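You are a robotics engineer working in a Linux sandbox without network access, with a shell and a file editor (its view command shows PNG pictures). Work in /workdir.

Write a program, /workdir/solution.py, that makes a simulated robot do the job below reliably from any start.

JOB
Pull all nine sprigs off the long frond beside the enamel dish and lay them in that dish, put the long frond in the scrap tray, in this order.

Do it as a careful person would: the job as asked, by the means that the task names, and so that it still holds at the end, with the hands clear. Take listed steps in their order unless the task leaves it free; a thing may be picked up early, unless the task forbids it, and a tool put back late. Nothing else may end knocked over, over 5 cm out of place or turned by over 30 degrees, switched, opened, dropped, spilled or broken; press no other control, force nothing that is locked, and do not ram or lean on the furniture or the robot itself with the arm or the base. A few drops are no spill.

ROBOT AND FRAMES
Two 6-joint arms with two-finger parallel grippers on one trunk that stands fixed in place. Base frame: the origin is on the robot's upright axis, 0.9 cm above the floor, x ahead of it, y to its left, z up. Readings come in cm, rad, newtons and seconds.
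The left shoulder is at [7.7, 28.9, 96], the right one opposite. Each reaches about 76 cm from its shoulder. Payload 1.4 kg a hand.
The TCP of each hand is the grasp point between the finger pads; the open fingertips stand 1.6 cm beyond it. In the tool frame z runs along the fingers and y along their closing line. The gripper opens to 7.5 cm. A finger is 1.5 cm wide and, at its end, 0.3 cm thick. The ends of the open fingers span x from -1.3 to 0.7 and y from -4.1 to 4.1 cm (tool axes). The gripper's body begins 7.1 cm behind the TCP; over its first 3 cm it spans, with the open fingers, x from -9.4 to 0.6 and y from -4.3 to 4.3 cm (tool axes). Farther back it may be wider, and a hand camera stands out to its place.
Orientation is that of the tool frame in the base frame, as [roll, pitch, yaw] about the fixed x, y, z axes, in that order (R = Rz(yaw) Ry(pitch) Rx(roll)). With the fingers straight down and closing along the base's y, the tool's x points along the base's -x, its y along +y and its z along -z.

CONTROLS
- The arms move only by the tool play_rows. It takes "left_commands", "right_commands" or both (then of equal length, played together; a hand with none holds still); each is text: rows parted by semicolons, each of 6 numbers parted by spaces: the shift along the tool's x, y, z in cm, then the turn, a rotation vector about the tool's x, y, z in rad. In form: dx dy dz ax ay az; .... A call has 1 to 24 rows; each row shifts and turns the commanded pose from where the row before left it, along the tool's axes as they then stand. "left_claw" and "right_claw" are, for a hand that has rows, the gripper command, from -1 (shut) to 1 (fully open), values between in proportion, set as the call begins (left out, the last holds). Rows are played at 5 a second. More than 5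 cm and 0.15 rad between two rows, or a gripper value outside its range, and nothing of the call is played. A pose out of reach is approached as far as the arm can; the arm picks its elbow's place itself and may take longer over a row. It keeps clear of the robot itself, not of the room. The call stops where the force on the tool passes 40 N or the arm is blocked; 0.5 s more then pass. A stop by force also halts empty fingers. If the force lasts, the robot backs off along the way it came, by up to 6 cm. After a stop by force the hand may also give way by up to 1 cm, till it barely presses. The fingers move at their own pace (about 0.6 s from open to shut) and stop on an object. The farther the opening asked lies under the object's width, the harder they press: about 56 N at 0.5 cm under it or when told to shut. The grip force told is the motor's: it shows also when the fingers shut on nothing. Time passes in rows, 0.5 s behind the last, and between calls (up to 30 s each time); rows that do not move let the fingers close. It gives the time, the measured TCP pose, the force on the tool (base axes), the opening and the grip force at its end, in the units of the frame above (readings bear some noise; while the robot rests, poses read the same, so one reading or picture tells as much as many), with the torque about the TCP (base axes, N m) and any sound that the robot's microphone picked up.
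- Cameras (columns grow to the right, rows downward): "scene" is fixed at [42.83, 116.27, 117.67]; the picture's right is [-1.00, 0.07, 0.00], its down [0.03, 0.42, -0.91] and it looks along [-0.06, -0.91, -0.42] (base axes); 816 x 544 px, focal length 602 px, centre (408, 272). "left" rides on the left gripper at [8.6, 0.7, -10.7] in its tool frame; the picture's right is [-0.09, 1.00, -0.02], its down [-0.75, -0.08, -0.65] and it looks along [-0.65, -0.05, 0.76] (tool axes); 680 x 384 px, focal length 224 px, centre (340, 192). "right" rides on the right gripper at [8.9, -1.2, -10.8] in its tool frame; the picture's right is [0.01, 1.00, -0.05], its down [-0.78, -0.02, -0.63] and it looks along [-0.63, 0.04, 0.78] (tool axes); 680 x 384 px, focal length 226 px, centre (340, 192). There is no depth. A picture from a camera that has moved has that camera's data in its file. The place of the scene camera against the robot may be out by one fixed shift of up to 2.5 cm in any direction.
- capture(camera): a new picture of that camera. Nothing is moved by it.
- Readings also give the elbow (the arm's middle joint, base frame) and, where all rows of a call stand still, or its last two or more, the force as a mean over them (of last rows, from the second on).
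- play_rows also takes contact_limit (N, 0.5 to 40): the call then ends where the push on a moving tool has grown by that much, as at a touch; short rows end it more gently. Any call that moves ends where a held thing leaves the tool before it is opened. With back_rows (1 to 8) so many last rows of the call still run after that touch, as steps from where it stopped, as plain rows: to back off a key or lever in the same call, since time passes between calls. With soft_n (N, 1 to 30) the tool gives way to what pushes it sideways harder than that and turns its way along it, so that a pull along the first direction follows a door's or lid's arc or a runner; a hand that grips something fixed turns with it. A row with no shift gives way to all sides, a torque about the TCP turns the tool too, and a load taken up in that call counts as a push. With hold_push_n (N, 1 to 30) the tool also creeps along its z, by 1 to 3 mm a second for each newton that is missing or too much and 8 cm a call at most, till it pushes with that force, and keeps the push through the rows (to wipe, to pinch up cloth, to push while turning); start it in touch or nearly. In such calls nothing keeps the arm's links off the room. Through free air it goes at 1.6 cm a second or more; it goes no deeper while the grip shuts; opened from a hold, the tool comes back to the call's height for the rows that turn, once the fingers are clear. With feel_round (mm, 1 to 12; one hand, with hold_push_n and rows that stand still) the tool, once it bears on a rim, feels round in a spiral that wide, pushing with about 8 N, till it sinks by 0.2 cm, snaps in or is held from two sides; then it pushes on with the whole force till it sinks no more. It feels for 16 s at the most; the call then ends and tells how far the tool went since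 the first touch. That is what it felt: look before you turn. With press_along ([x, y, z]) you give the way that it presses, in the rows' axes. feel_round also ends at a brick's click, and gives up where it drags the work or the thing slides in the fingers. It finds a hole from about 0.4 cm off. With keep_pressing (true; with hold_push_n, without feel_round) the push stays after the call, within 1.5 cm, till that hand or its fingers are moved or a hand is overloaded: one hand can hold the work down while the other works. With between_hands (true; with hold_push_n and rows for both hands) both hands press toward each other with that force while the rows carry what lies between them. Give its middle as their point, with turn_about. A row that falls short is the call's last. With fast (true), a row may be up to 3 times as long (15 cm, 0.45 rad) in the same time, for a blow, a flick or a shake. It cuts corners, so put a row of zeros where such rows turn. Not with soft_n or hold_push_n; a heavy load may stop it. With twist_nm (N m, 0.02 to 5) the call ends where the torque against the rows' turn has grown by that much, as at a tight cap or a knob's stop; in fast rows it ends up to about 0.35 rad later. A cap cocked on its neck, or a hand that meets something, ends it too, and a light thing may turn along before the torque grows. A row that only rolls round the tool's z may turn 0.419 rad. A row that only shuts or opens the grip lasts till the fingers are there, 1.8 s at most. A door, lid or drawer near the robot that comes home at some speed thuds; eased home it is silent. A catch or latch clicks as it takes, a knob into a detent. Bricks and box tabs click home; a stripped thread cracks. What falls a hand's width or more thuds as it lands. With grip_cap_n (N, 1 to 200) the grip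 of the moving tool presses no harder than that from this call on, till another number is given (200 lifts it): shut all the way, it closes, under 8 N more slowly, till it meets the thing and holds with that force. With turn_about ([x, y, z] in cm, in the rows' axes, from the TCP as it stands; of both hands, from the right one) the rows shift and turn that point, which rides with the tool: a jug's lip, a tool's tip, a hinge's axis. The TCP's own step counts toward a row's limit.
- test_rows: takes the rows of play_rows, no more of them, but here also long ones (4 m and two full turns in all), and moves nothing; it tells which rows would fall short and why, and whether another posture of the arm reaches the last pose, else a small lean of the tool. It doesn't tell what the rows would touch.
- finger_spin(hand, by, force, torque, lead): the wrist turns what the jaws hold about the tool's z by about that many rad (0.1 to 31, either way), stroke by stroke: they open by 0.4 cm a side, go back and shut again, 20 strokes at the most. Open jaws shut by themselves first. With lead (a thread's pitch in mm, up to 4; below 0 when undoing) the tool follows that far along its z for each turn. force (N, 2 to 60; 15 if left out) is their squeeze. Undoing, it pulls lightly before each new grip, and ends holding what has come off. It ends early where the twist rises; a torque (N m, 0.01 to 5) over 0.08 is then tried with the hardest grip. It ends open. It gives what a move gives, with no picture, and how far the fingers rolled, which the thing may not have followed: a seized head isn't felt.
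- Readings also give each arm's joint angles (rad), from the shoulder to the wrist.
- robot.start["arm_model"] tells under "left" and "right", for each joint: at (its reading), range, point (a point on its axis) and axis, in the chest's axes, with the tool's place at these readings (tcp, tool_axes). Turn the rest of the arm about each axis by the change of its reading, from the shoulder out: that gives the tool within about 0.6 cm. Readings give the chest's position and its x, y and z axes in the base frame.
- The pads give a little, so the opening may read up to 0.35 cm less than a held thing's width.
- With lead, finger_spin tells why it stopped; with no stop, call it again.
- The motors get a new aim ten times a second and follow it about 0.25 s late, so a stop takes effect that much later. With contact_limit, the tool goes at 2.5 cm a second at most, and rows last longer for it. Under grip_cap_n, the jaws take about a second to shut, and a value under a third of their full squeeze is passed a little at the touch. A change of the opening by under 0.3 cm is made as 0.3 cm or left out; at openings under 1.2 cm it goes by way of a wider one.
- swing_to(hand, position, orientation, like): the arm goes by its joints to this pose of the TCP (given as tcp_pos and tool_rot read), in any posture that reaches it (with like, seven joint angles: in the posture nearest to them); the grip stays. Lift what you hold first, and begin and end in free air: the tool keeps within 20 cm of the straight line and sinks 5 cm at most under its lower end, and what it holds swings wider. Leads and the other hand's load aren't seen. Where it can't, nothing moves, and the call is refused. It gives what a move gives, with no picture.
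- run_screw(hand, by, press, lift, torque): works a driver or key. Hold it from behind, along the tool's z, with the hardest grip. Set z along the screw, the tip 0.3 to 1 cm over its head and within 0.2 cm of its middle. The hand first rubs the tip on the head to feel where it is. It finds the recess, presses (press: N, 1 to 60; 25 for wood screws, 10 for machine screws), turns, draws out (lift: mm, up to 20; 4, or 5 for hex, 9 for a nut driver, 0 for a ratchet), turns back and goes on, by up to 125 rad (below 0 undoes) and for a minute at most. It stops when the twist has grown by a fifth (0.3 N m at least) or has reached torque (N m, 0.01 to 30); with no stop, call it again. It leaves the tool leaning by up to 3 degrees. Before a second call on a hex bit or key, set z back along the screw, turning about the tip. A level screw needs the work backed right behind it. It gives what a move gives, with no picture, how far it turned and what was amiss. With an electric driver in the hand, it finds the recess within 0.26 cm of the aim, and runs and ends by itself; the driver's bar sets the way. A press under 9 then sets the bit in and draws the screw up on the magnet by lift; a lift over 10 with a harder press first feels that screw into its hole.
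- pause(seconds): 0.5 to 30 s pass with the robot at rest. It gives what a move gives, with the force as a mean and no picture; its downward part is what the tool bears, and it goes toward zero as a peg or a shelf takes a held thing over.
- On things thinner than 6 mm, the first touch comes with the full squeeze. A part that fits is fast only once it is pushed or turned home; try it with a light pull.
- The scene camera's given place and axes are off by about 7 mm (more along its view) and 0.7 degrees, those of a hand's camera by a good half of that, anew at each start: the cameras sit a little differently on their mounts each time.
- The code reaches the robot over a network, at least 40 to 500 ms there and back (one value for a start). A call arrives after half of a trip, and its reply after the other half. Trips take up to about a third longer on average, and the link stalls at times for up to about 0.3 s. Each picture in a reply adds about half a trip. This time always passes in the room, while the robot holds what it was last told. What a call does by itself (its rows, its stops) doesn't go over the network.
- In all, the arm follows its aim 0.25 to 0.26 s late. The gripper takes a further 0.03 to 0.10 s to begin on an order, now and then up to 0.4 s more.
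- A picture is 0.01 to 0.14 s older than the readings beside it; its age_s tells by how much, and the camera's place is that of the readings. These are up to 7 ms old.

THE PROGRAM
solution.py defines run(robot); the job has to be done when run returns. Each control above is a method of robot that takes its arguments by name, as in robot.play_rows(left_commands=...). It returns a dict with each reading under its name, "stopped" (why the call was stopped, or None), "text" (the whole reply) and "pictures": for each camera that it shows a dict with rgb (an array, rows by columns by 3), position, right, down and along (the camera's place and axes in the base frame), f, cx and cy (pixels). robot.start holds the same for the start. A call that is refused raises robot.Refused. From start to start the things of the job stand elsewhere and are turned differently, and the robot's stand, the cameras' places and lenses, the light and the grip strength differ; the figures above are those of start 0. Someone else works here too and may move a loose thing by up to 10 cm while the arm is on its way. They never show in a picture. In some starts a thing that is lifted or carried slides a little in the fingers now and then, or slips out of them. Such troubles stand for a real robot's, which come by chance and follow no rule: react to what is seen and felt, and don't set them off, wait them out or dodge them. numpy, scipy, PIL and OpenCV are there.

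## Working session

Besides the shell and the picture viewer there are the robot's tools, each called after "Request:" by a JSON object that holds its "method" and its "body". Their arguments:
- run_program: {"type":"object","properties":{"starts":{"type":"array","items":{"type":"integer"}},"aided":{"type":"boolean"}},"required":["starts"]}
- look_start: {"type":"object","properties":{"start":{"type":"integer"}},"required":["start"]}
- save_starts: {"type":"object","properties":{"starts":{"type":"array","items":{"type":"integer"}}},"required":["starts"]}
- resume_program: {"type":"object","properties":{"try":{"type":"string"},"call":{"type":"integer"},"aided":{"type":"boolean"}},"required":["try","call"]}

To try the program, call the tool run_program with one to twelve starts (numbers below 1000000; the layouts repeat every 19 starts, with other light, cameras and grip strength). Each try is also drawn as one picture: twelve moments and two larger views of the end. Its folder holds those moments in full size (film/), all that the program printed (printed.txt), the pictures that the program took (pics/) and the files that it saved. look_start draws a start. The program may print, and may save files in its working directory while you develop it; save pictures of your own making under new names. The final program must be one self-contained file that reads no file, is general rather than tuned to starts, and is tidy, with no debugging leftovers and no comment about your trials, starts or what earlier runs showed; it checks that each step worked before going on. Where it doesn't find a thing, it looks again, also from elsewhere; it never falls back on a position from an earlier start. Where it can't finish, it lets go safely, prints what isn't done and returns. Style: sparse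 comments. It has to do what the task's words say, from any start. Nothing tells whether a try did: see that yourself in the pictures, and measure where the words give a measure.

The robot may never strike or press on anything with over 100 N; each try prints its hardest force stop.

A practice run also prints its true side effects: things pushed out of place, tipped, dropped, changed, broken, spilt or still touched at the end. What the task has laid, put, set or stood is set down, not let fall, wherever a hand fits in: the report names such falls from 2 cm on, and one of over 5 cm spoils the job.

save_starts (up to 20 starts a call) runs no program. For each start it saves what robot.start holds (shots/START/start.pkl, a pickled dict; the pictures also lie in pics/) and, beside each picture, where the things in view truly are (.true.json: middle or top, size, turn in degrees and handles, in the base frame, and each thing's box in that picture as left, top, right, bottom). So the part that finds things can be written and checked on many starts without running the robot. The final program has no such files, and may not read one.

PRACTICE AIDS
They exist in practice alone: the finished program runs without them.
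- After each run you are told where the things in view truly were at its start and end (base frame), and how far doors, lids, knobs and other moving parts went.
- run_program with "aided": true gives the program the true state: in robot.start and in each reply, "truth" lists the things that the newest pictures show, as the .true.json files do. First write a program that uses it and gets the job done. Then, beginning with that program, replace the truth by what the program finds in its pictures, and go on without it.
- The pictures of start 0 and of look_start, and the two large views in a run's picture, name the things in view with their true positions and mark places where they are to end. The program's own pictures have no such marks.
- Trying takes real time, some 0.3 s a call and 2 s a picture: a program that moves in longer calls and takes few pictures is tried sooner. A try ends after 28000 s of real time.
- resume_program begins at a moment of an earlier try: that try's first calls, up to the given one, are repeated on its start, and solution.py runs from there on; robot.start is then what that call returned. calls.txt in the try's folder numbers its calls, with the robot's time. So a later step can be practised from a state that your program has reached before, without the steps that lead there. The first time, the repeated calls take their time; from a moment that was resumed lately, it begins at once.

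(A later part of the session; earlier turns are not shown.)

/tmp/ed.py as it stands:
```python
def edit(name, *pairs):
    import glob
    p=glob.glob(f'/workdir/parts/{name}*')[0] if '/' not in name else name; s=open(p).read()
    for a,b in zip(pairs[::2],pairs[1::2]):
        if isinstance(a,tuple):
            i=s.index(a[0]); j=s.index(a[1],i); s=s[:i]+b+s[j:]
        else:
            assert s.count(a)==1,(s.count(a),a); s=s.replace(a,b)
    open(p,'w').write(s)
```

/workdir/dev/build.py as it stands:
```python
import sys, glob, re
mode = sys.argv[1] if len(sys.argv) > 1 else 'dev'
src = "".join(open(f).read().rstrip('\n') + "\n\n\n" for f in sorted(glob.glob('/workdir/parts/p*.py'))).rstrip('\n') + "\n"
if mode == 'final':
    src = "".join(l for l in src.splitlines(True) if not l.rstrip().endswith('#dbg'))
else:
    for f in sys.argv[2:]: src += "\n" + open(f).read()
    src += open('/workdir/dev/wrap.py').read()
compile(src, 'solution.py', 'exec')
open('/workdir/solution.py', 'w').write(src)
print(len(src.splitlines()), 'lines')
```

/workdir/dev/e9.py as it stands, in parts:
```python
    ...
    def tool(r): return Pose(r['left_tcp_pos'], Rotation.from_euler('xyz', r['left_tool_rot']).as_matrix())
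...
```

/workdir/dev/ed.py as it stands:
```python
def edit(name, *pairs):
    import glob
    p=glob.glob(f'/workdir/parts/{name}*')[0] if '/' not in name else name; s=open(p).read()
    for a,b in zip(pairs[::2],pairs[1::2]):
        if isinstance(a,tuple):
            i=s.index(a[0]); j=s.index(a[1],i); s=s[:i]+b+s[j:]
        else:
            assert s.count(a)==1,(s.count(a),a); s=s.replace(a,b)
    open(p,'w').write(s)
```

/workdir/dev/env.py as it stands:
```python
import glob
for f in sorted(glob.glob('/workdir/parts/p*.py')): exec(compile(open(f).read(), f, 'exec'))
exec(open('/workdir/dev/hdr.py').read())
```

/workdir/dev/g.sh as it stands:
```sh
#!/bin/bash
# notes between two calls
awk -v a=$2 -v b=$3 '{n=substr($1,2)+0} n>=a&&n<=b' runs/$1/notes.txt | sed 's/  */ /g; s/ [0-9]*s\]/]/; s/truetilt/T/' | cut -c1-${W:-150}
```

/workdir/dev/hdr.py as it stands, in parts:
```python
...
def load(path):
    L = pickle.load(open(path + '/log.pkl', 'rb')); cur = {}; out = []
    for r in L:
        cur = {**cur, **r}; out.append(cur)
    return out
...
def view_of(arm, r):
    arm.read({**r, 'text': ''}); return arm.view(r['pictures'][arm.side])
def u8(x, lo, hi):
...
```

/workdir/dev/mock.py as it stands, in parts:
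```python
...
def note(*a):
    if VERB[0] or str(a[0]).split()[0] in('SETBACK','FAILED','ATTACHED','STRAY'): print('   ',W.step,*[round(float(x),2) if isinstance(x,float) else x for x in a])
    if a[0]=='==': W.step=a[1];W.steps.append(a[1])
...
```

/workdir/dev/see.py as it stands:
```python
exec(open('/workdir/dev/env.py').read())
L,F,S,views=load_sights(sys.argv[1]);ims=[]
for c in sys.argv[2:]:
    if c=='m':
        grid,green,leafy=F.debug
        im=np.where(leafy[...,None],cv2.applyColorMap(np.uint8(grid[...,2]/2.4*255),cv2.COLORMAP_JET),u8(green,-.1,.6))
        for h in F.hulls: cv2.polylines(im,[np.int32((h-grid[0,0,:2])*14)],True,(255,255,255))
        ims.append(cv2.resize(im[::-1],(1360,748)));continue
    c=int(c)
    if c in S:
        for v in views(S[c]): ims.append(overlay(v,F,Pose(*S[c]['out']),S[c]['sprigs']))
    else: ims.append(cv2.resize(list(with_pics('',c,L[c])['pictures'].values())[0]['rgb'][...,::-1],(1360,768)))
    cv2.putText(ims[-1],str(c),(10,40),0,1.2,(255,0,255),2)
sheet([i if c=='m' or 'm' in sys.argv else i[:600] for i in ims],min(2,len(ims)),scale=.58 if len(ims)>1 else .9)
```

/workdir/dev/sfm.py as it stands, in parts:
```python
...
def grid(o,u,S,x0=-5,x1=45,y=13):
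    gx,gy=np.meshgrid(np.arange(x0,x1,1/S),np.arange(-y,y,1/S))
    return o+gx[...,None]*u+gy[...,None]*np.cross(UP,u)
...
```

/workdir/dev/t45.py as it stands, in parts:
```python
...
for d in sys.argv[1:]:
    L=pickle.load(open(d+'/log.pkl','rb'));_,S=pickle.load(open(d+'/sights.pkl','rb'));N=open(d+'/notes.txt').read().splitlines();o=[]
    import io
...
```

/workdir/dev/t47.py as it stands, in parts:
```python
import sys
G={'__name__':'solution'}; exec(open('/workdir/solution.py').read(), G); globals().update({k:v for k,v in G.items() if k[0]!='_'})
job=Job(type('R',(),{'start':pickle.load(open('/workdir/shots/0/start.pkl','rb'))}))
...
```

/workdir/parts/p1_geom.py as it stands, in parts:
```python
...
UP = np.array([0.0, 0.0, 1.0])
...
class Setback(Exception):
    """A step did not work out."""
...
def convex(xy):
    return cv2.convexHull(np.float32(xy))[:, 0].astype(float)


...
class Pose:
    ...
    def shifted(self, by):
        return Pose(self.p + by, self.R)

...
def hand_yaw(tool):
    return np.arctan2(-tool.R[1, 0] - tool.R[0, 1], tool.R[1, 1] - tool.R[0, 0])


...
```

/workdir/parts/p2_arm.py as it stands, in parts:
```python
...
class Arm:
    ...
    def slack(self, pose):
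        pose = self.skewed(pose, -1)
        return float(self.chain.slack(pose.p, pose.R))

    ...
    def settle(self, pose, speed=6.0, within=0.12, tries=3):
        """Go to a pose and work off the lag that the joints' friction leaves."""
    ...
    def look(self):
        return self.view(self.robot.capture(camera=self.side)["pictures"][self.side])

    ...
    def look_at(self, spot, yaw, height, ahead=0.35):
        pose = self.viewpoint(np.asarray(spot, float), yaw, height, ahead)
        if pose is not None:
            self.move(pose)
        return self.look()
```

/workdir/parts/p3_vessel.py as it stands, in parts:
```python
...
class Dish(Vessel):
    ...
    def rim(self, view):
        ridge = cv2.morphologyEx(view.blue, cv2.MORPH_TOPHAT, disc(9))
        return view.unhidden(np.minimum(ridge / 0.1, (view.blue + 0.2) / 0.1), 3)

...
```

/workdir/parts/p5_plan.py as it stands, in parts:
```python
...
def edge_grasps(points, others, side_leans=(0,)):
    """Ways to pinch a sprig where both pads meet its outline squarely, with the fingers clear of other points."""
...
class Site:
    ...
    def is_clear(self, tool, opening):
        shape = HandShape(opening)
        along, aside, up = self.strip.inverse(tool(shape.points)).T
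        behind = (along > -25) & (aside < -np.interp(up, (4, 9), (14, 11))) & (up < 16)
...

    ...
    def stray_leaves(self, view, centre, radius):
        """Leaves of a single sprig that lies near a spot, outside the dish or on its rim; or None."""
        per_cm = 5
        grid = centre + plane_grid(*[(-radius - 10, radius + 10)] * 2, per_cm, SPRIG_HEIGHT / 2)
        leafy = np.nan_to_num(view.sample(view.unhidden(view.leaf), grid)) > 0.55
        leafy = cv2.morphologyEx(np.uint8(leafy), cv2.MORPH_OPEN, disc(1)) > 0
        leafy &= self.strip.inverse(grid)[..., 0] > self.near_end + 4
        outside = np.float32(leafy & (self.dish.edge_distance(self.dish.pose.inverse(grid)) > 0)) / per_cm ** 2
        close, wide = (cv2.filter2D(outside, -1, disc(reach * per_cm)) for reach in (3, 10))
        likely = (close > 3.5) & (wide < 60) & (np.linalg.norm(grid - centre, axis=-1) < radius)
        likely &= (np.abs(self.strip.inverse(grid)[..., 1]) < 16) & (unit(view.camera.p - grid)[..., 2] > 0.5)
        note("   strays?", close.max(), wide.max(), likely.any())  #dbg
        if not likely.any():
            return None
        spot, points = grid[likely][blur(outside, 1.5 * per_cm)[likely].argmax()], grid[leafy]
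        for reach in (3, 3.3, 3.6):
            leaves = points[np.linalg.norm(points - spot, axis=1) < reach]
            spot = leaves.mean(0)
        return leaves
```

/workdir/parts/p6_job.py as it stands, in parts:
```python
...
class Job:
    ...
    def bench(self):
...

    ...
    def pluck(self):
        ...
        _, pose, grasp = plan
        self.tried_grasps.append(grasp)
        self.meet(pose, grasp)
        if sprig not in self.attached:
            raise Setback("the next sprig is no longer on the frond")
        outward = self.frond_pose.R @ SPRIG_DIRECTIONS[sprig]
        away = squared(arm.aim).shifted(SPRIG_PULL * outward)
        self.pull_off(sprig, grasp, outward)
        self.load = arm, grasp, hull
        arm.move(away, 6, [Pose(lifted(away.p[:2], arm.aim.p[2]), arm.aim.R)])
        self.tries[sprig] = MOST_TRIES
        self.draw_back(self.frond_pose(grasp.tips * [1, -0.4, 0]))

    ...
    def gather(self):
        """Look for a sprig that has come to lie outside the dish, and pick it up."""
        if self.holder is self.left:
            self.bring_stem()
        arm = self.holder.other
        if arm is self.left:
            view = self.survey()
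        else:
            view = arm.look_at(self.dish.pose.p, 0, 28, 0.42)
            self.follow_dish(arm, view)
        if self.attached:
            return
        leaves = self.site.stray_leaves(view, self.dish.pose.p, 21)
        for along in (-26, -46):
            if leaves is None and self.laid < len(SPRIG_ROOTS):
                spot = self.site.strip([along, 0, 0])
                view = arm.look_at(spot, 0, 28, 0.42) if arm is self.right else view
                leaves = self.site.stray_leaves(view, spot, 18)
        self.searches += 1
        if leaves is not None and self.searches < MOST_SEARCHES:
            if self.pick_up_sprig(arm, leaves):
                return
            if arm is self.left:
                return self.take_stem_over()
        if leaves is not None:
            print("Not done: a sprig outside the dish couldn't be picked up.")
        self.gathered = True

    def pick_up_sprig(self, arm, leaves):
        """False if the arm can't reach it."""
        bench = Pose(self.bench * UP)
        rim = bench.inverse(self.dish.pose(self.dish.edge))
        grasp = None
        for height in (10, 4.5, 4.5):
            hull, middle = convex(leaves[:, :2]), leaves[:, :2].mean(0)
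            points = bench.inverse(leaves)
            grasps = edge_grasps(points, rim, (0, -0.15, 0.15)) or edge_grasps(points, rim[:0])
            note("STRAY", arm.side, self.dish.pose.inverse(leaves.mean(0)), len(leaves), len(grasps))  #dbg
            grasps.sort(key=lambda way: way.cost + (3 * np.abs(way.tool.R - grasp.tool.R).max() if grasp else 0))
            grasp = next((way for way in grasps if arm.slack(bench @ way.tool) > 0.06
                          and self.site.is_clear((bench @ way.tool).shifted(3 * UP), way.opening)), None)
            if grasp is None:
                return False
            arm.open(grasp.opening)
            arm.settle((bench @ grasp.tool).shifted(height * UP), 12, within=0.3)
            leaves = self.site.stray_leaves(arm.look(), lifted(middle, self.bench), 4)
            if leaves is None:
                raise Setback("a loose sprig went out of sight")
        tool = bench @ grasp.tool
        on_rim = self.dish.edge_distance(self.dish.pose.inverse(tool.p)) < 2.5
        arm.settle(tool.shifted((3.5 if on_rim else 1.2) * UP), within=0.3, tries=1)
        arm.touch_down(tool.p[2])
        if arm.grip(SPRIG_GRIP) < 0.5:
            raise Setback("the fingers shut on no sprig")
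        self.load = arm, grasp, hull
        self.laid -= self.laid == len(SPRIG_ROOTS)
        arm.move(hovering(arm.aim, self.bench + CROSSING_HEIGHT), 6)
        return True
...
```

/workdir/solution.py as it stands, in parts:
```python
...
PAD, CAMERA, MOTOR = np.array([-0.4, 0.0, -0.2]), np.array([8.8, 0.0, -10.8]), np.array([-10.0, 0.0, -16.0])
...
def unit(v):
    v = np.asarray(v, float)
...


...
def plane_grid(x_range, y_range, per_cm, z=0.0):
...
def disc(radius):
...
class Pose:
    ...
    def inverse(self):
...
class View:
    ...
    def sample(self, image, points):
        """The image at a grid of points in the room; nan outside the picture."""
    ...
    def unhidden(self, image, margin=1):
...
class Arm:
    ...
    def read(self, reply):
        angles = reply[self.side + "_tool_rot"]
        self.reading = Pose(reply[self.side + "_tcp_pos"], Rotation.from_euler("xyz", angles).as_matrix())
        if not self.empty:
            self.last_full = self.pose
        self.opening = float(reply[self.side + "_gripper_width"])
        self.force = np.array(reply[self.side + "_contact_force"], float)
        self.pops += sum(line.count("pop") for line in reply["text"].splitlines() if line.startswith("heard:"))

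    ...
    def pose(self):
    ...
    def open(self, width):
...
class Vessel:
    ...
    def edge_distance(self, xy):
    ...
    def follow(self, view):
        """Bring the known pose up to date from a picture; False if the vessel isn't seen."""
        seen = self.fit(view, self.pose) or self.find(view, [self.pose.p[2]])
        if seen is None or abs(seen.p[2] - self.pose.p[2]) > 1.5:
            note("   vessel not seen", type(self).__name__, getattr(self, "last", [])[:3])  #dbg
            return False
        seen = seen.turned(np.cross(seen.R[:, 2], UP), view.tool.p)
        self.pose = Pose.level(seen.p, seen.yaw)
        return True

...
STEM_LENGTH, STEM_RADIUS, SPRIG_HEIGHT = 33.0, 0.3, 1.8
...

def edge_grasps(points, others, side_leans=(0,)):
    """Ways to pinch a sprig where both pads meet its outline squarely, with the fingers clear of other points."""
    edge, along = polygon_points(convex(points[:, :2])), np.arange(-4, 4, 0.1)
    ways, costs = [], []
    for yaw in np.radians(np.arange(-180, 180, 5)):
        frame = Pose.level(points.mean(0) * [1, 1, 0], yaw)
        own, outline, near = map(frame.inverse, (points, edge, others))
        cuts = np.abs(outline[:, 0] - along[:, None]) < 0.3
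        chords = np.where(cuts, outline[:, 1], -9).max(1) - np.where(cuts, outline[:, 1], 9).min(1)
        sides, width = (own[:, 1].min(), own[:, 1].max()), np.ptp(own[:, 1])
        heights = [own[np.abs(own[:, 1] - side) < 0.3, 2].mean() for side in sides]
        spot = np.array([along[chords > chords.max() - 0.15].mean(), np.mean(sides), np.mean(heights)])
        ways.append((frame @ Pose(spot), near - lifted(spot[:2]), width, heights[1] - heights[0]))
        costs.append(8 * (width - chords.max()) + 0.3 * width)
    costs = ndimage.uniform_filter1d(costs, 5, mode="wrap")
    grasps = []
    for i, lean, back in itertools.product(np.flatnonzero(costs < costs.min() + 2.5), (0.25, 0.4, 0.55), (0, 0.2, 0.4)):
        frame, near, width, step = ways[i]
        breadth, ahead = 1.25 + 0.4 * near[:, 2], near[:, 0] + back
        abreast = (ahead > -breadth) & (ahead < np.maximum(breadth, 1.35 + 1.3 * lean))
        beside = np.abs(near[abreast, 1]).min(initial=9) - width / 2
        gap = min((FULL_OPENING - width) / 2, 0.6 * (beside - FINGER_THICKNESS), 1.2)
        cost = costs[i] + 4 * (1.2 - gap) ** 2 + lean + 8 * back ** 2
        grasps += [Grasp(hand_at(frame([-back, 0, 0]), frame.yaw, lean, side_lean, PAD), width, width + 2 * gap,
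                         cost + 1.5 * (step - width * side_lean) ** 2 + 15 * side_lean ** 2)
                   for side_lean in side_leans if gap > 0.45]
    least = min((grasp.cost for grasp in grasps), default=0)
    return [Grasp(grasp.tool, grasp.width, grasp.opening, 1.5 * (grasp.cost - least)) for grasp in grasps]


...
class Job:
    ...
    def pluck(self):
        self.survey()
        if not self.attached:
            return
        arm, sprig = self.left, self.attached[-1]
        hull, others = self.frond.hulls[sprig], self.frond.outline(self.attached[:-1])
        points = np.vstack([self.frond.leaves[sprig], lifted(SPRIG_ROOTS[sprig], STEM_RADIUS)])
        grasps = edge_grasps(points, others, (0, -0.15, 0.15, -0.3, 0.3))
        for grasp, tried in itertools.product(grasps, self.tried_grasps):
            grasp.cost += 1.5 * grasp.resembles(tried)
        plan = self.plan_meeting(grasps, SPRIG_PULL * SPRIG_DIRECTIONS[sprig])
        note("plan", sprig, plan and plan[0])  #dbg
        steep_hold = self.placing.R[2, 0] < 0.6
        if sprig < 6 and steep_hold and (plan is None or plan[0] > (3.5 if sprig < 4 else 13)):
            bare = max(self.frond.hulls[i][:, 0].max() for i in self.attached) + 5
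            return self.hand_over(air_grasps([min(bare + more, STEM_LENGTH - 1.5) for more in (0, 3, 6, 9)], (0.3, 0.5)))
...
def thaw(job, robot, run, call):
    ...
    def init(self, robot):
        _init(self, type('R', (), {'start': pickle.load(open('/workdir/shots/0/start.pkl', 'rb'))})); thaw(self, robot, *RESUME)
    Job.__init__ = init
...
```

View /workdir/v/a.png

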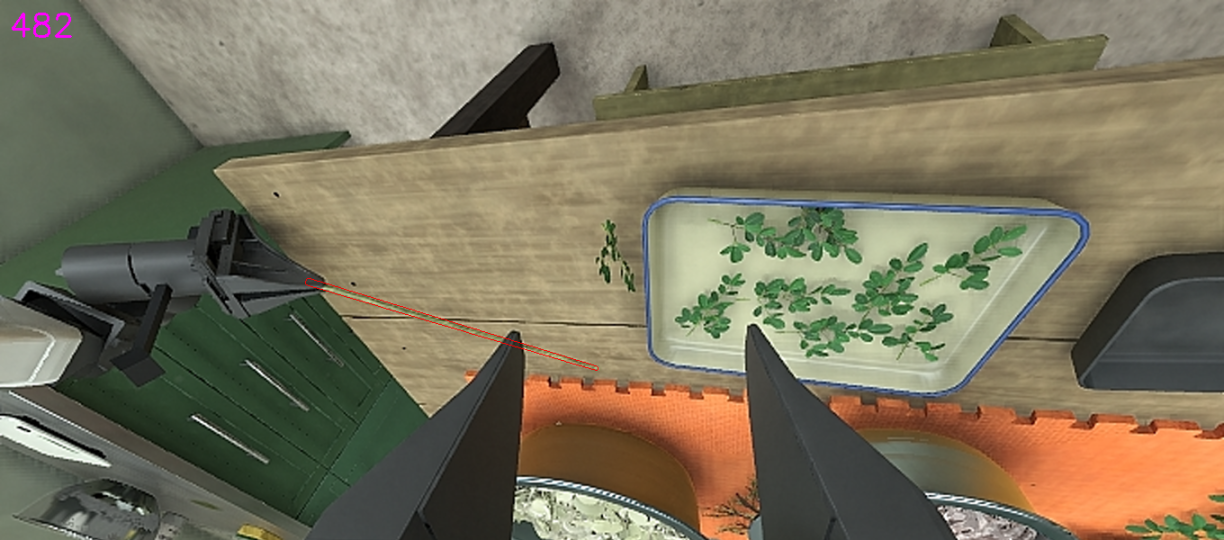

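```bash
cd /workdir; cat dev/hdr.py | head -40; cat > dev/t48.py <<'E'
import sys,re
G={'__name__':'solution'}; exec(open('/workdir/solution.py').read(), G); globals().update({k:v for k,v in G.items() if k[0]!='_'})
for run in sys.argv[1:]:
    calls=sorted({int(re.match(r'\[(\d+)',l)[1]) for l in open(run+'/notes.txt') if 'strays?' in l})
    if not calls: continue
    L=pickle.load(open(run+'/log.pkl','rb'))
    for c in calls[:3]:
        job=Job(type('R',(),{'start':pickle.load(open('/workdir/shots/0/start.pkl','rb'))}))
        try: thaw(job,None,run[5:],c)
        except Exception as e: print(run,'x');break
        if not L[c].get('pictures'): continue
        (side,p),=L[c]['pictures'].items(); p={**p,'rgb':cv2.imdecode(p['rgb'],1)}
        arm=getattr(job,side); arm.opening=next(r[side+'_gripper_width'] for r in L[c::-1] if side+'_gripper_width' in r)
        view=arm.view(p); self=job.site; job.dish.follow(view); centre,radius=job.dish.pose([-15,0,0]),35
        per_cm=5;grid = centre + plane_grid(*[(-radius - 10, radius + 10)] * 2, per_cm, SPRIG_HEIGHT / 2);o=[]
        for opening in (1,0):
            leafy = np.nan_to_num(view.sample(view.unhidden(view.leaf), grid)) > 0.55
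            if opening: leafy = cv2.morphologyEx(np.uint8(leafy), cv2.MORPH_OPEN, disc(1)) > 0
            leafy &= self.strip.inverse(grid)[..., 0] > self.near_end + 4
            outside = np.float32(leafy & (self.dish.edge_distance(self.dish.pose.inverse(grid)) > 0)) / per_cm ** 2
            close, wide = (cv2.filter2D(outside, -1, disc(reach * per_cm)) for reach in (3, 10))
            likely = (wide < 60) & (np.linalg.norm(grid - centre, axis=-1) < radius)
            likely &= (np.abs(self.strip.inverse(grid)[..., 1]) < 16) & (unit(view.camera.p - grid)[..., 2] > 0.5)
            k=np.where(likely,close,0); o.append(f"{k.max():.2f} at {self.strip.inverse(grid.reshape(-1,3)[k.argmax()])[:2]}")
        print(run,c,side,*o)
E
python3 dev/t48.py runs/02[0-3]* runs/03[0-3]*
```

```text
import pickle, time, warnings, glob, json, sys
np.set_printoptions(linewidth=200, suppress=True, precision=2)
def note(*a): print(*[np.round(x, 2) if isinstance(x, (float, np.floating)) else x for x in a])
def load(path):
    L = pickle.load(open(path + '/log.pkl', 'rb')); cur = {}; out = []
    for r in L:
        cur = {**cur, **r}; out.append(cur)
    return out
def things(r, name): return [x for x in r['truth'] if x['name'] == name]
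def true_frond(r):
    f = things(r, 'long frond')[0]; a = np.radians(f['yaw'])
    return Pose.level(np.array(f['centre']) - 16.5*heading(a) - .3*UP, a)
class Fake:
    def __init__(s, start): s.start = start
def view_of(arm, r):
    arm.read({**r, 'text': ''}); return arm.view(r['pictures'][arm.side])
def u8(x, lo, hi):
    return cv2.cvtColor(np.uint8(np.clip((np.nan_to_num(np.float32(x), nan=lo) - lo) / (hi - lo), 0, 1) * 255), cv2.COLOR_GRAY2BGR)
def sheet(ims, cols, path='v/a.png', scale=1):
    h = max(i.shape[0] for i in ims); w = max(i.shape[1] for i in ims)
    ims = [np.pad(i, ((0, h - i.shape[0]), (0, w - i.shape[1]), (0, 0))) for i in ims]
    while len(ims) % cols: ims.append(ims[0] * 0)
    o = np.vstack([np.hstack(ims[i:i + cols]) for i in range(0, len(ims), cols)])
    cv2.imwrite(path, cv2.resize(o, None, fx=scale, fy=scale, interpolation=cv2.INTER_AREA if scale < 1 else cv2.INTER_CUBIC))
def load2(path):
    L = pickle.load(open(path + '/log.pkl', 'rb'))
    return L
def with_pics(path, i, r):
    r = dict(r); r['pictures'] = {c: {**p, 'rgb': cv2.imdecode(p['rgb'], 1)} for c, p in (r.get('pictures') or {}).items()}
    return r
class Done(BaseException): pass
class Replay:
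    class Refused(Exception): pass
    def __init__(s, path, upto=10**9):
        s.path = path; s.L = load2(path); s.i = 0; s.start = with_pics(path, 0, s.L[0]); s.upto = min(upto, len(s.L) - 1)
    def __getattr__(s, name):
        def call(**kw):
            if s.i >= s.upto: raise Done()
            s.i += 1
            assert s.L[s.i]['call'][0] == name, ('replay diverged', s.i)Traceback (most recent call last):
  File "/workdir/dev/t48.py", line 19, in <module>
    leafy &= self.strip.inverse(grid)[..., 0] > self.near_end + 4
                                                ^^^^^^^^^^^^^
AttributeError: 'Site' object has no attribute 'near_end'
```

```bash
cd /workdir; sed -i 's/self.near_end + 4/getattr(self,"near_end",-58) + 4/' dev/t48.py; python3 dev/t48.py runs/02[0-3]* runs/03[0-3]*
```

```text
runs/023_start77 348 right 0.00 at [-56.58  45.76] 0.00 at [-56.58  45.76]
runs/023_start77 350 right 0.00 at [-56.69  45.87] 0.00 at [-56.69  45.87]
runs/023_start77 352 right 0.00 at [-56.54  45.86] 0.00 at [-56.54  45.86]
runs/023_start81 299 left 0.04 at [-18.52   2.2 ] 0.08 at [-18.28   1.41]
runs/023_start81 325 right 0.00 at [-60.46  39.72] 0.00 at [-60.46  39.72]
runs/023_start81 327 right 0.00 at [-60.99  39.49] 0.00 at [-60.99  39.49]
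runs/023_start84 402 left 0.00 at [-53.87  51.68] 0.00 at [-53.87  51.68]
runs/023_start84 430 right 0.12 at [14.04  4.18] 0.72 at [20.52  1.45]
runs/023_start84 433 right 1.60 at [14.71  4.23] 1.88 at [18.93  2.63]
runs/030_start109 371 right 9.20 at [ -1.51 -15.95] 9.40 at [ -1.31 -15.96]
runs/030_start112 421 left 0.00 at [-59.46  44.4 ] 0.00 at [-59.46  44.4 ]
runs/030_start113 435 left 0.00 at [-59.91  45.82] 0.00 at [-59.91  45.82]
runs/031_start101 359 left 0.00 at [-55.26  49.8 ] 0.00 at [-55.26  49.8 ]
runs/031_start112 367 left 0.00 at [-59.37  44.69] 0.00 at [-59.37  44.69]
runs/031_start114 374 left 0.00 at [-54.96  49.55] 0.00 at [-54.96  49.55]
runs/031_start99 446 left 0.00 at [-59.91  48.  ] 0.00 at [-59.91  48.  ]
runs/033_start116 367 left 0.00 at [-58.72  47.69] 0.00 at [-58.72  47.69]
runs/033_start118 482 left 1.16 at [-19.17   6.62] 1.92 at [-18.01   4.4 ]
runs/033_start128 410 left 8.44 at [-20.74  -5.59] 8.80 at [-19.56  -6.04]
runs/033_start128 415 left 5.60 at [-21.81  -6.39] 6.44 at [-21.81  -6.39]
runs/033_start128 419 left 2.92 at [-23.62  -6.52] 3.72 at [-22.99  -5.95]
runs/033_start129 398 left 0.00 at [-52.08  52.16] 0.00 at [-52.08  52.16]
runs/033_start132 422 left 0.00 at [-59.84  46.37] 0.00 at [-59.84  46.37]
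```

```bash
cd /workdir; python3 - <<'E'
exec(open('/workdir/dev/ed.py').read())
edit('p5', ('        leafy = np.nan_to_num(view.sample(view.unhidden(view.leaf), grid)) > 0.55', '        note("   strays?"'),
'''        along, aside, _ = np.moveaxis(self.strip.inverse(grid), -1, 0)
        leafy = np.nan_to_num(view.sample(view.unhidden(view.leaf), grid)) > 0.55
        leafy &= along > self.near_end + 4
        outside = np.float32(leafy & (self.dish.edge_distance(self.dish.pose.inverse(grid)) > 0)) / per_cm ** 2
        close, wide = (cv2.filter2D(outside, -1, disc(reach * per_cm)) for reach in (3, 10))
        likely = (close > 1) & (wide < 60) & (np.linalg.norm(grid - centre, axis=-1) < radius)
        likely &= (-11.5 < aside) & (aside < 20) & (unit(view.camera.p - grid)[..., 2] > 0.5)
''')
edit('p6','leaves = self.site.stray_leaves(view, self.dish.pose.p, 21)','leaves = self.site.stray_leaves(view, self.dish.pose([0 if arm is self.left else -11, 0, 0]), 21)',
('        grasp = None\n        for height in (10, 4.5, 4.5):','        tool = bench @ grasp.tool\n        on_rim'),
'''        facing = np.arctan2(*(self.dish.pose.p - leaves.mean(0))[1::-1])
        grasp, view = None, arm.look_at(leaves.mean(0), facing, 24, 0.2)
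        for height in (10, 4.5, 4.5):
            seen = self.site.stray_leaves(view, leaves.mean(0) * [1, 1, 0] + bench.p, 4)
            if seen is None and grasp is None:
                raise Setback("a loose sprig went out of sight")
            if seen is not None and (grasp is None or len(seen) > 0.75 * len(leaves)):
                leaves = seen
            points = bench.inverse(leaves)
            grasps = edge_grasps(points, rim, (0, -0.15, 0.15)) or edge_grasps(points, rim[:0])
            note("STRAY", arm.side, self.dish.pose.inverse(leaves.mean(0)), len(leaves), len(grasps))  #dbg
            grasps.sort(key=lambda way: way.cost + (3 * np.abs(way.tool.R - grasp.tool.R).max() if grasp
                                                    else -np.cos(hand_yaw(way.tool) - facing)))
            grasp = next((way for way in grasps if arm.slack(bench @ way.tool) > 0.06
                          and self.site.is_clear((bench @ way.tool).shifted(3 * UP), way.opening)), None)
            if grasp is None:
                return False
            arm.open(grasp.opening)
            arm.settle((bench @ grasp.tool).shifted(height * UP), 12, within=0.3)
            view = arm.look()
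''',
'self.load = arm, grasp, hull\n        self.laid -=','self.load = arm, grasp, convex(leaves[:, :2])\n        self.laid -=')
E
cat dev/e13.py; echo "RESUME=('033_start128',408)" > dev/e15.py; python3 dev/build.py dev dev/e15.py; grep -n '^ *40[6-9]' runs/033_start128/calls.txt | cut -c1-150
```

```text
RESUME=('031_start109',241)
def run(robot):
    job=Job(robot);STATE['job']=job;a=job.left;Z='0 0 0 0 0 0'
    def go(n=2,**k):
        r=robot.play_rows(left_commands=';'.join([Z]*n),**k);return f"{r['left_gripper_width']}/{r['left_gripper_force']}"+'P'*('pop' in r['text'])
    for rep in range(3):
        for cap,w in((1.5,0),(2.5,0),(3.5,0),(5,4.3),(200,4.3)):
            print(cap,w,go(4,grip_cap_n=cap,left_claw=w/3.75-1),go(),go(),go(),'|',go(1,left_claw=6.2/3.75-1))
1888 lines
406:406 518.6 s play_rows
407:407 519.5 s play_rows
408:408 520.7 s play_rows
409:409 522.5 s play_rows
```

```bash
cd /workdir; python3 - <<'E'
exec(open('/workdir/dev/ed.py').read())
edit('p6','''        grasp, view = None, arm.look_at(leaves.mean(0), facing, 24, 0.2)
        for height in (10, 4.5, 4.5):
''','''        grasp = None
        for height in (10, 4.5, 4.5):
            view = arm.look() if grasp else arm.look_at(leaves.mean(0), facing, 24, 0.2)
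''','''12, within=0.3)
            view = arm.look()
''','''12, within=0.3)
''')
E
python3 dev/build.py dev dev/e15.py
```

```text
1888 lines
```

Request:
{"method": "resume_program", "body": {"try": "033_start128", "call": 408, "aided": true}}

```text
start 128: the program ran to its end; ended at 655 s after 103 calls; force stops 1, the hardest at 64 N; side effects: long sprig broken; picture: runs/037_start128/film.png
truly, at the start (base frame, cm): enamel dish middle [46.1, 15.4, 76.3], turned 100.0 degrees; leafy sprig middle [50.5, -31.0, 75.7], turned 75.0 degrees; leafy sprig middle [41.8, -29.2, 75.7], turned 75.0 degrees; leafy sprig middle [52.0, -23.6, 75.7], turned 75.0 degrees; leafy sprig middle [43.9, -21.8, 75.7], turned 75.0 degrees; leafy sprig middle [53.6, -16.0, 75.7], turned 75.0 degrees; leafy sprig middle [46.8, -14.0, 75.7], turned 75.0 degrees; leafy sprig middle [55.2, -9.6, 75.7], turned 75.0 degrees; leafy sprig middle [49.1, -7.4, 75.7], turned 75.0 degrees; leafy sprig middle [53.0, -3.2, 75.7], turned 75.0 degrees; long frond middle [48.1, -22.8, 75.1], turned 75.0 degrees; scrap tray top [46.2, 57.0, 75.2], turned 81.0 degrees
truly, at the end (base frame, cm): enamel dish middle [46.3, 13.1, 76.3], turned 97.0 degrees; leafy sprig middle [53.3, -2.8, 75.7], turned 80.0 degrees; leafy sprig middle [41.2, 7.4, 76.1], turned 59.0 degrees; leafy sprig middle [42.8, 13.7, 76.1], turned 87.0 degrees; leafy sprig middle [51.2, 17.2, 76.1], turned 18.0 degrees; leafy sprig middle [49.3, 9.3, 76.1], turned 103.0 degrees; leafy sprig middle [44.6, 19.5, 76.4], turned 145.0 degrees; leafy sprig middle [48.6, 23.1, 76.1], turned 87.0 degrees; leafy sprig middle [46.4, 4.1, 76.1], turned 81.0 degrees; leafy sprig middle [40.9, 22.5, 76.1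], turned 146.0 degrees; long frond middle [47.7, 56.6, 75.5], turned -99.0 degrees; scrap tray top [45.8, 57.6, 75.2], turned 81.0 degrees; scrap tray middle [45.8, 57.6, 76.6], turned 81.0 degrees; moringa sprig middle [66.1, 62.0, 76.2], turned 89.0 degrees; moringa sprig middle [67.1, 64.1, 77.3], turned 89.0 degrees; moringa sprig middle [70.9, 59.5, 77.6], turned 89.0 degrees
Not done: a sprig outside the dish couldn't be picked up.
```

```bash
cd /workdir; W=170 bash dev/g.sh 037_start128 0 200 | grep -v -e sight -e 'stem \[' | head -60
```

```text
[0] == gather
[2] strays? 9.16 10.32 True
[4] strays? 10.8 13.0 True
[4] STRAY left [-15.66 -4.54 0.9 ] 324 612
[4] MEET left [] cost 0.8 at [-22.5 -1.5 5.76] 68.2 tips [16.5 -0.38 -0.61] 176.49 [-0.27 0.39] w 0.6 2.4
[14] line_up 3.6 [-0.05 -1.05 -0.64] [ 0.4 -0.2 0.4]
[16] line_up 3.6 [-0.21 -0.03 -0.22] [-0.2 -0.2 0. ]
[22] line_up 0.0 [-0.01 -0.01 0.09] [ 0.1 -0.2 0.1]
[24] width 0.62
[28] == gather
[35] strays? 8.32 8.96 True
[37] strays? 12.64 15.0 True
[37] STRAY right [-16.54 -4.06 0.9 ] 322 648
[42] strays? 12.92 16.68 True
[42] STRAY right [-16.25 -4.52 0.9 ] 389 468
[42] == scrap_stem
[44] tray ERR [ 0.47 0.24 -0.11] yaw -2.5 T 0 stem ERR [-0.7 -0.42 0.76] yaw -4.1 truetilt 18
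[52] touched True 0.59
[52] stem ERR [-0.69 -0.43 0.85] yaw -3.5 T 18
[54] == locate_frond
[56] spot 0.64 [47.21 58.07 76.51] -101.52
[58] located ERR [0.16 0.86 1.65] yaw -4.2 T 0 in tray frame [ 18.1 -1.07 3.64 -14.76 -1.13 0.68] tray ERR [ 0.44 -0.01 -0.16] yaw -3.3 truetilt 0
[58] == pick_up_frond
[58] pick left [16.5 0. 0.21] [-0.3 -0. -0.96]
[63] line_up 3.2 [-0.02 -0.5 0.05] [ 0.4 -0.2 0.7]
[68] line_up 0.4 [-0.02 -0.15 -0.07] [ 0.1 -0.3 0.2]
[77] touched False -0.68
[79] width 0.48
[84] == scrap_stem
[87] tray ERR [ 0.6 0.06 -0.1 ] yaw -2.4 T 0 stem ERR [-0.48 0.83 1.35] yaw -1.2 truetilt 18
[92] SHORT left [0.77 0.48 1.09] 0.96
[93] SHORT left [0.8 0.49 1.15] 0.96
[94] SHORT left [0.83 0.48 1.31] 0.96
[95] SHORT left [0.74 0.59 1.57] 0.96
[96] SHORT left [0.81 0.55 1.78] 0.96
[97] touched True 0.61
[97] stem ERR [-0.7 1.02 1.53] yaw -2.5 T 20
[99] == locate_frond
[101] spot 0.63 [46.7 56.72 76.51] -103.18
[103] located ERR [0.12 0.69 0.04] yaw -4.2 T 0 in tray frame [ 16.56 -1.8 0.48 -16.43 -1.22 0.48] tray ERR [ 0.53 -0.06 -0.09] yaw -3.2 truetilt 0
[103] cpu 7.49
```

```bash
cd /workdir; W=170 bash dev/g.sh 037_start128 52 58; W=170 bash dev/g.sh 037_start128 99 103;  python3 dev/see.py runs/037_start128 58 103 4 37; grep -h located runs/03[0-3]*/notes.txt | cut -c1-150
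```

```text
[52] touched True 0.59
[52] stem ERR [-0.69 -0.43 0.85] yaw -3.5 T 18
[54] == locate_frond
[56] spot 0.64 [47.21 58.07 76.51] -101.52
[58] stem [-0.56 0.14 -0. -0. -0. -0.01] [ 0. 32.4] [0, 33.0]
[58] sight 0.99 x [0. 0. 0.] [0. 0. 0.] ERR [-0.14 0.89 0.71] yaw -4.3 T 0 tilt [ 0. -0.]
[58] stem [-0.07 0.3 0.01 -0. 0. 0. ] [ 0. 32.8] [0, 33.0]
[58] sight 1.0 x [0. 0. 0.] [0. 0. 0.] ERR [0.17 0.89 0.04] yaw -4.2 T 0 tilt [-0. -0.]
[58] located ERR [0.16 0.86 1.65] yaw -4.2 T 0 in tray frame [ 18.1 -1.07 3.64 -14.76 -1.13 0.68] tray ERR [ 0.44 -0.01 -0.16] yaw -3.3 truetilt 0
[58] == pick_up_frond
[58] pick left [16.5 0. 0.21] [-0.3 -0. -0.96]
[99] == locate_frond
[101] spot 0.63 [46.7 56.72 76.51] -103.18
[103] stem [-0.82 0.7 -0. -0. 0. 0. ] [ 0. 32.] [0, 33.0]
[103] sight 0.98 x [0. 0. 0.] [0. 0. 0.] ERR [-0.13 0.76 0.71] yaw -4.2 T 0 tilt [-0. 0.]
[103] stem [ 0.01 0.26 0. -0. 0. 0. ] [ 0. 32.8] [0, 33.0]
[103] sight 1.0 x [0. 0. 0.] [0. 0. 0.] ERR [0.12 0.69 0.04] yaw -4.2 T 0 tilt [-0. -0.]
[103] located ERR [0.12 0.69 0.04] yaw -4.2 T 0 in tray frame [ 16.56 -1.8 0.48 -16.43 -1.22 0.48] tray ERR [ 0.53 -0.06 -0.09] yaw -3.2 truetilt 0
[103] cpu 7.49
[386 682s] located ERR [0.23 0.24 0.11] yaw -5.3 truetilt 0 in tray frame [ 15.12  -1.63   0.54 -17.76   1.17   0.54] tray ERR [ 0.52 -0.32 -0.08] yaw
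[497 704s] located ERR [0.05 0.22 0.19] yaw 2.6 truetilt 6 in tray frame [ 13.53   1.16   0.85 -19.3    0.97   4.14] tray ERR [ 0.26  0.09 -0.35] yaw 
[545 762s] located ERR [0.11 0.63 0.14] yaw 2.4 truetilt 0 in tray frame [-15.64   1.83  -0.27  17.36   1.39  -0.27] tray ERR [ 0.84 -0.7   0.77] yaw 
[403 684s] located ERR [-0.49  2.04 -0.19] yaw -0.1 truetilt 0 in tray frame [ 17.01  -0.58   0.32 -15.99  -0.27   0.32] tray ERR [-0.08  1.21 -0.16] 
[409 558s] located ERR [-0.32  0.34  0.13] yaw 2.0 truetilt 0 in tray frame [ 16.93   1.07   0.62 -16.07   1.31   0.62] tray ERR [ 0.04 -0.1  -0.04] y
[417 586s] located ERR [0.14 1.26 0.13] yaw 2.5 truetilt 0 in tray frame [ 16.66   0.64   0.36 -16.34   0.35   0.36] tray ERR [-0.04  0.73  0.12] yaw 
[497 666s] located ERR [0.09 0.41 0.51] yaw -1.2 truetilt 0 in tray frame [ 16.19  -0.07   1.07 -16.81   0.06   1.07] tray ERR [ 0.38  0.22 -0.21] yaw
[413 624s] located ERR [-0.36  1.17 -0.03] yaw 0.7 truetilt 0 in tray frame [ 16.68  -0.62   0.64 -16.32  -0.51   0.64] tray ERR [ 0.03  0.77 -0.22] y
[510 659s] located ERR [-0.75 -0.02  0.04] yaw -1.4 truetilt 0 in tray frame [ 17.18   1.27   0.43 -15.72  -1.29   0.43] tray ERR [ 0.46 -0.02 -0.05] 
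[438 652s] located ERR [-0.17  0.77  0.12] yaw -2.7 truetilt 0 in tray frame [ 16.57  -0.47   0.79 -16.43  -0.66   0.79] tray ERR [ 0.26  0.29 -0.22] 
[466 642s] located ERR [0.04 0.61 0.15] yaw 1.5 truetilt 0 in tray frame [ 16.7    0.58   0.83 -16.29   0.     0.83] tray ERR [ 0.43  0.21 -0.33] yaw 
```

```bash
cd /workdir; python3 - <<'E'
exec(open('/workdir/dev/ed.py').read())
edit('p5','def edge_grasps(points, others, side_leans=(0,)):','def edge_grasps(points, others, leans, side_leans, backs):',
'''    """Ways to pinch a sprig where both pads meet its outline squarely, with the fingers clear of other points."""
''','''    """Ways to pinch a sprig where both pads meet its outline squarely, with the fingers clear of other points.

    backs are the distances by which the hand may keep short of the sprig's widest place.
    """
''',
'(0.25, 0.4, 0.55), (0, 0.2, 0.4)):','leans, backs):',
'''        breadth, ahead = 1.25 + 0.4 * near[:, 2], near[:, 0] + back
        abreast = (ahead > -breadth) & (ahead < np.maximum(breadth, 1.35 + 1.3 * lean))
        beside = np.abs(near[abreast, 1]).min(initial=9) - width / 2
''','''        ahead, aside, up = (near + [back, 0, 0]).T
        abreast = (-ahead < 1.25 + min(0.4, 1.6 * lean) * up) & (ahead < 1.25 + np.maximum(0.4 * up, 0.1 + 1.3 * lean))
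        beside = np.abs(aside[abreast]).min(initial=9) - width / 2
''')
edit('p6','edge_grasps(points, others, (0, -0.15, 0.15, -0.3, 0.3))','edge_grasps(points, others, (0.25, 0.4, 0.55), (0, -0.15, 0.15, -0.3, 0.3), (0, 0.2, 0.4))',
'''            grasps = edge_grasps(points, rim, (0, -0.15, 0.15)) or edge_grasps(points, rim[:0])
''','''            grasps = edge_grasps(points, rim, (0, 0.25, 0.5), (0, -0.15, 0.15), (0, 0.5, 1.0))
            grasps = grasps or edge_grasps(points, rim[:0], (0.25, 0.5), [0], [0])
''')
E
cat > dev/t49.py <<'E'
import sys,re
G={'__name__':'solution'}; exec(open('/workdir/solution.py').read(), G); globals().update({k:v for k,v in G.items() if k[0]!='_'})
run=sys.argv[1];c=int(sys.argv[2]);L=pickle.load(open('runs/'+run+'/log.pkl','rb'))
job=Job(type('R',(),{'start':pickle.load(open('/workdir/shots/0/start.pkl','rb'))}));thaw(job,None,run,c+int(sys.argv[3]))
(side,p),=L[c]['pictures'].items(); p={**p,'rgb':cv2.imdecode(p['rgb'],1)}
arm=getattr(job,side); arm.opening=next(r[side+'_gripper_width'] for r in L[c::-1] if side+'_gripper_width' in r)
view=arm.view(p);self=job;print(job.dish.pose.p);job.dish.follow(view);print(job.dish.pose.p)
leaves=job.site.stray_leaves(view,job.dish.pose.p,22);bench = Pose(self.bench * UP);rim = bench.inverse(self.dish.pose(self.dish.edge));points=bench.inverse(leaves)
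print(job.dish.pose.inverse(leaves.mean(0)))
gs=sorted(edge_grasps(points, rim, (0, 0.25, 0.5), (0,), (0, 0.5, 1.0)),key=lambda g:g.cost)
for g in gs[:14]: print(round(g.cost,1),np.degrees(hand_yaw(g.tool)).round(),g.tool.R[2,0].round(2),job.dish.pose.inverse((bench@g.tool)(PAD)),round(g.width,1),round(g.opening,1),round(arm.slack(bench@g.tool),2),job.site.is_clear((bench@g.tool).shifted(3*UP),g.opening))
print(len(gs))
im=np.zeros((500,500,3),np.uint8);c=points.mean(0);px=lambda p:np.int32((p[...,:2]-c[:2])*[30,-30]+250)
for p in points: cv2.circle(im,px(p),3,(0,200,0),-1)
for p in rim: cv2.circle(im,px(p),3,(255,100,0),-1)
for g in gs[:1]:
    for y in(-1,1): cv2.line(im,*px(g.tool([[-1.3,y*g.opening/2,-.2],[.7,y*g.opening/2,-.2]])),(255,0,255),2)
cv2.imwrite('v/a.png',np.hstack([im,cv2.resize(view.rgb[...,::-1],(885,500))]))
E
python3 dev/build.py dev; python3 dev/t49.py 037_start128 4 408
```

```text
1890 lines
[46.94 12.55 74.96]
[46.98 13.28 74.79]
[-16.67  -4.59   0.9 ]
0.0 -75.0 0.0 [-16.45  -4.96   0.9 ] 6.1 7.5 -1.04 False
0.2 -70.0 0.0 [-16.72  -4.98   0.9 ] 6.2 7.5 -1.08 False
0.3 -80.0 0.0 [-16.19  -4.9    0.9 ] 6.3 7.5 -1.0 False
0.5 -65.0 0.0 [-16.93  -5.04   0.9 ] 6.3 7.5 -1.11 False
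0.5 -85.0 0.0 [-16.12  -4.89   0.9 ] 6.4 7.5 -0.98 True
0.9 -90.0 0.0 [-16.14  -4.88   0.9 ] 6.4 7.5 -0.95 False
12.0 105.0 0.0 [-17.43  -5.15   0.9 ] 6.1 7.5 -0.59 False
12.2 110.0 0.0 [-17.68  -5.26   0.9 ] 6.2 7.5 -0.59 False
12.3 100.0 0.0 [-17.18  -5.     0.9 ] 6.3 7.5 -0.59 False
12.4 105.0 -0.25 [-17.43  -5.15   0.9 ] 6.1 7.5 -0.97 False
12.5 95.0 0.0 [-17.12  -4.91   0.9 ] 6.4 7.5 -0.6 False
12.6 110.0 -0.25 [-17.68  -5.26   0.9 ] 6.2 7.5 -1.0 False
12.7 100.0 -0.25 [-17.18  -5.     0.9 ] 6.3 7.5 -0.94 False
12.8 105.0 -0.48 [-17.43  -5.15   0.9 ] 6.1 7.5 -1.41 False
21
```

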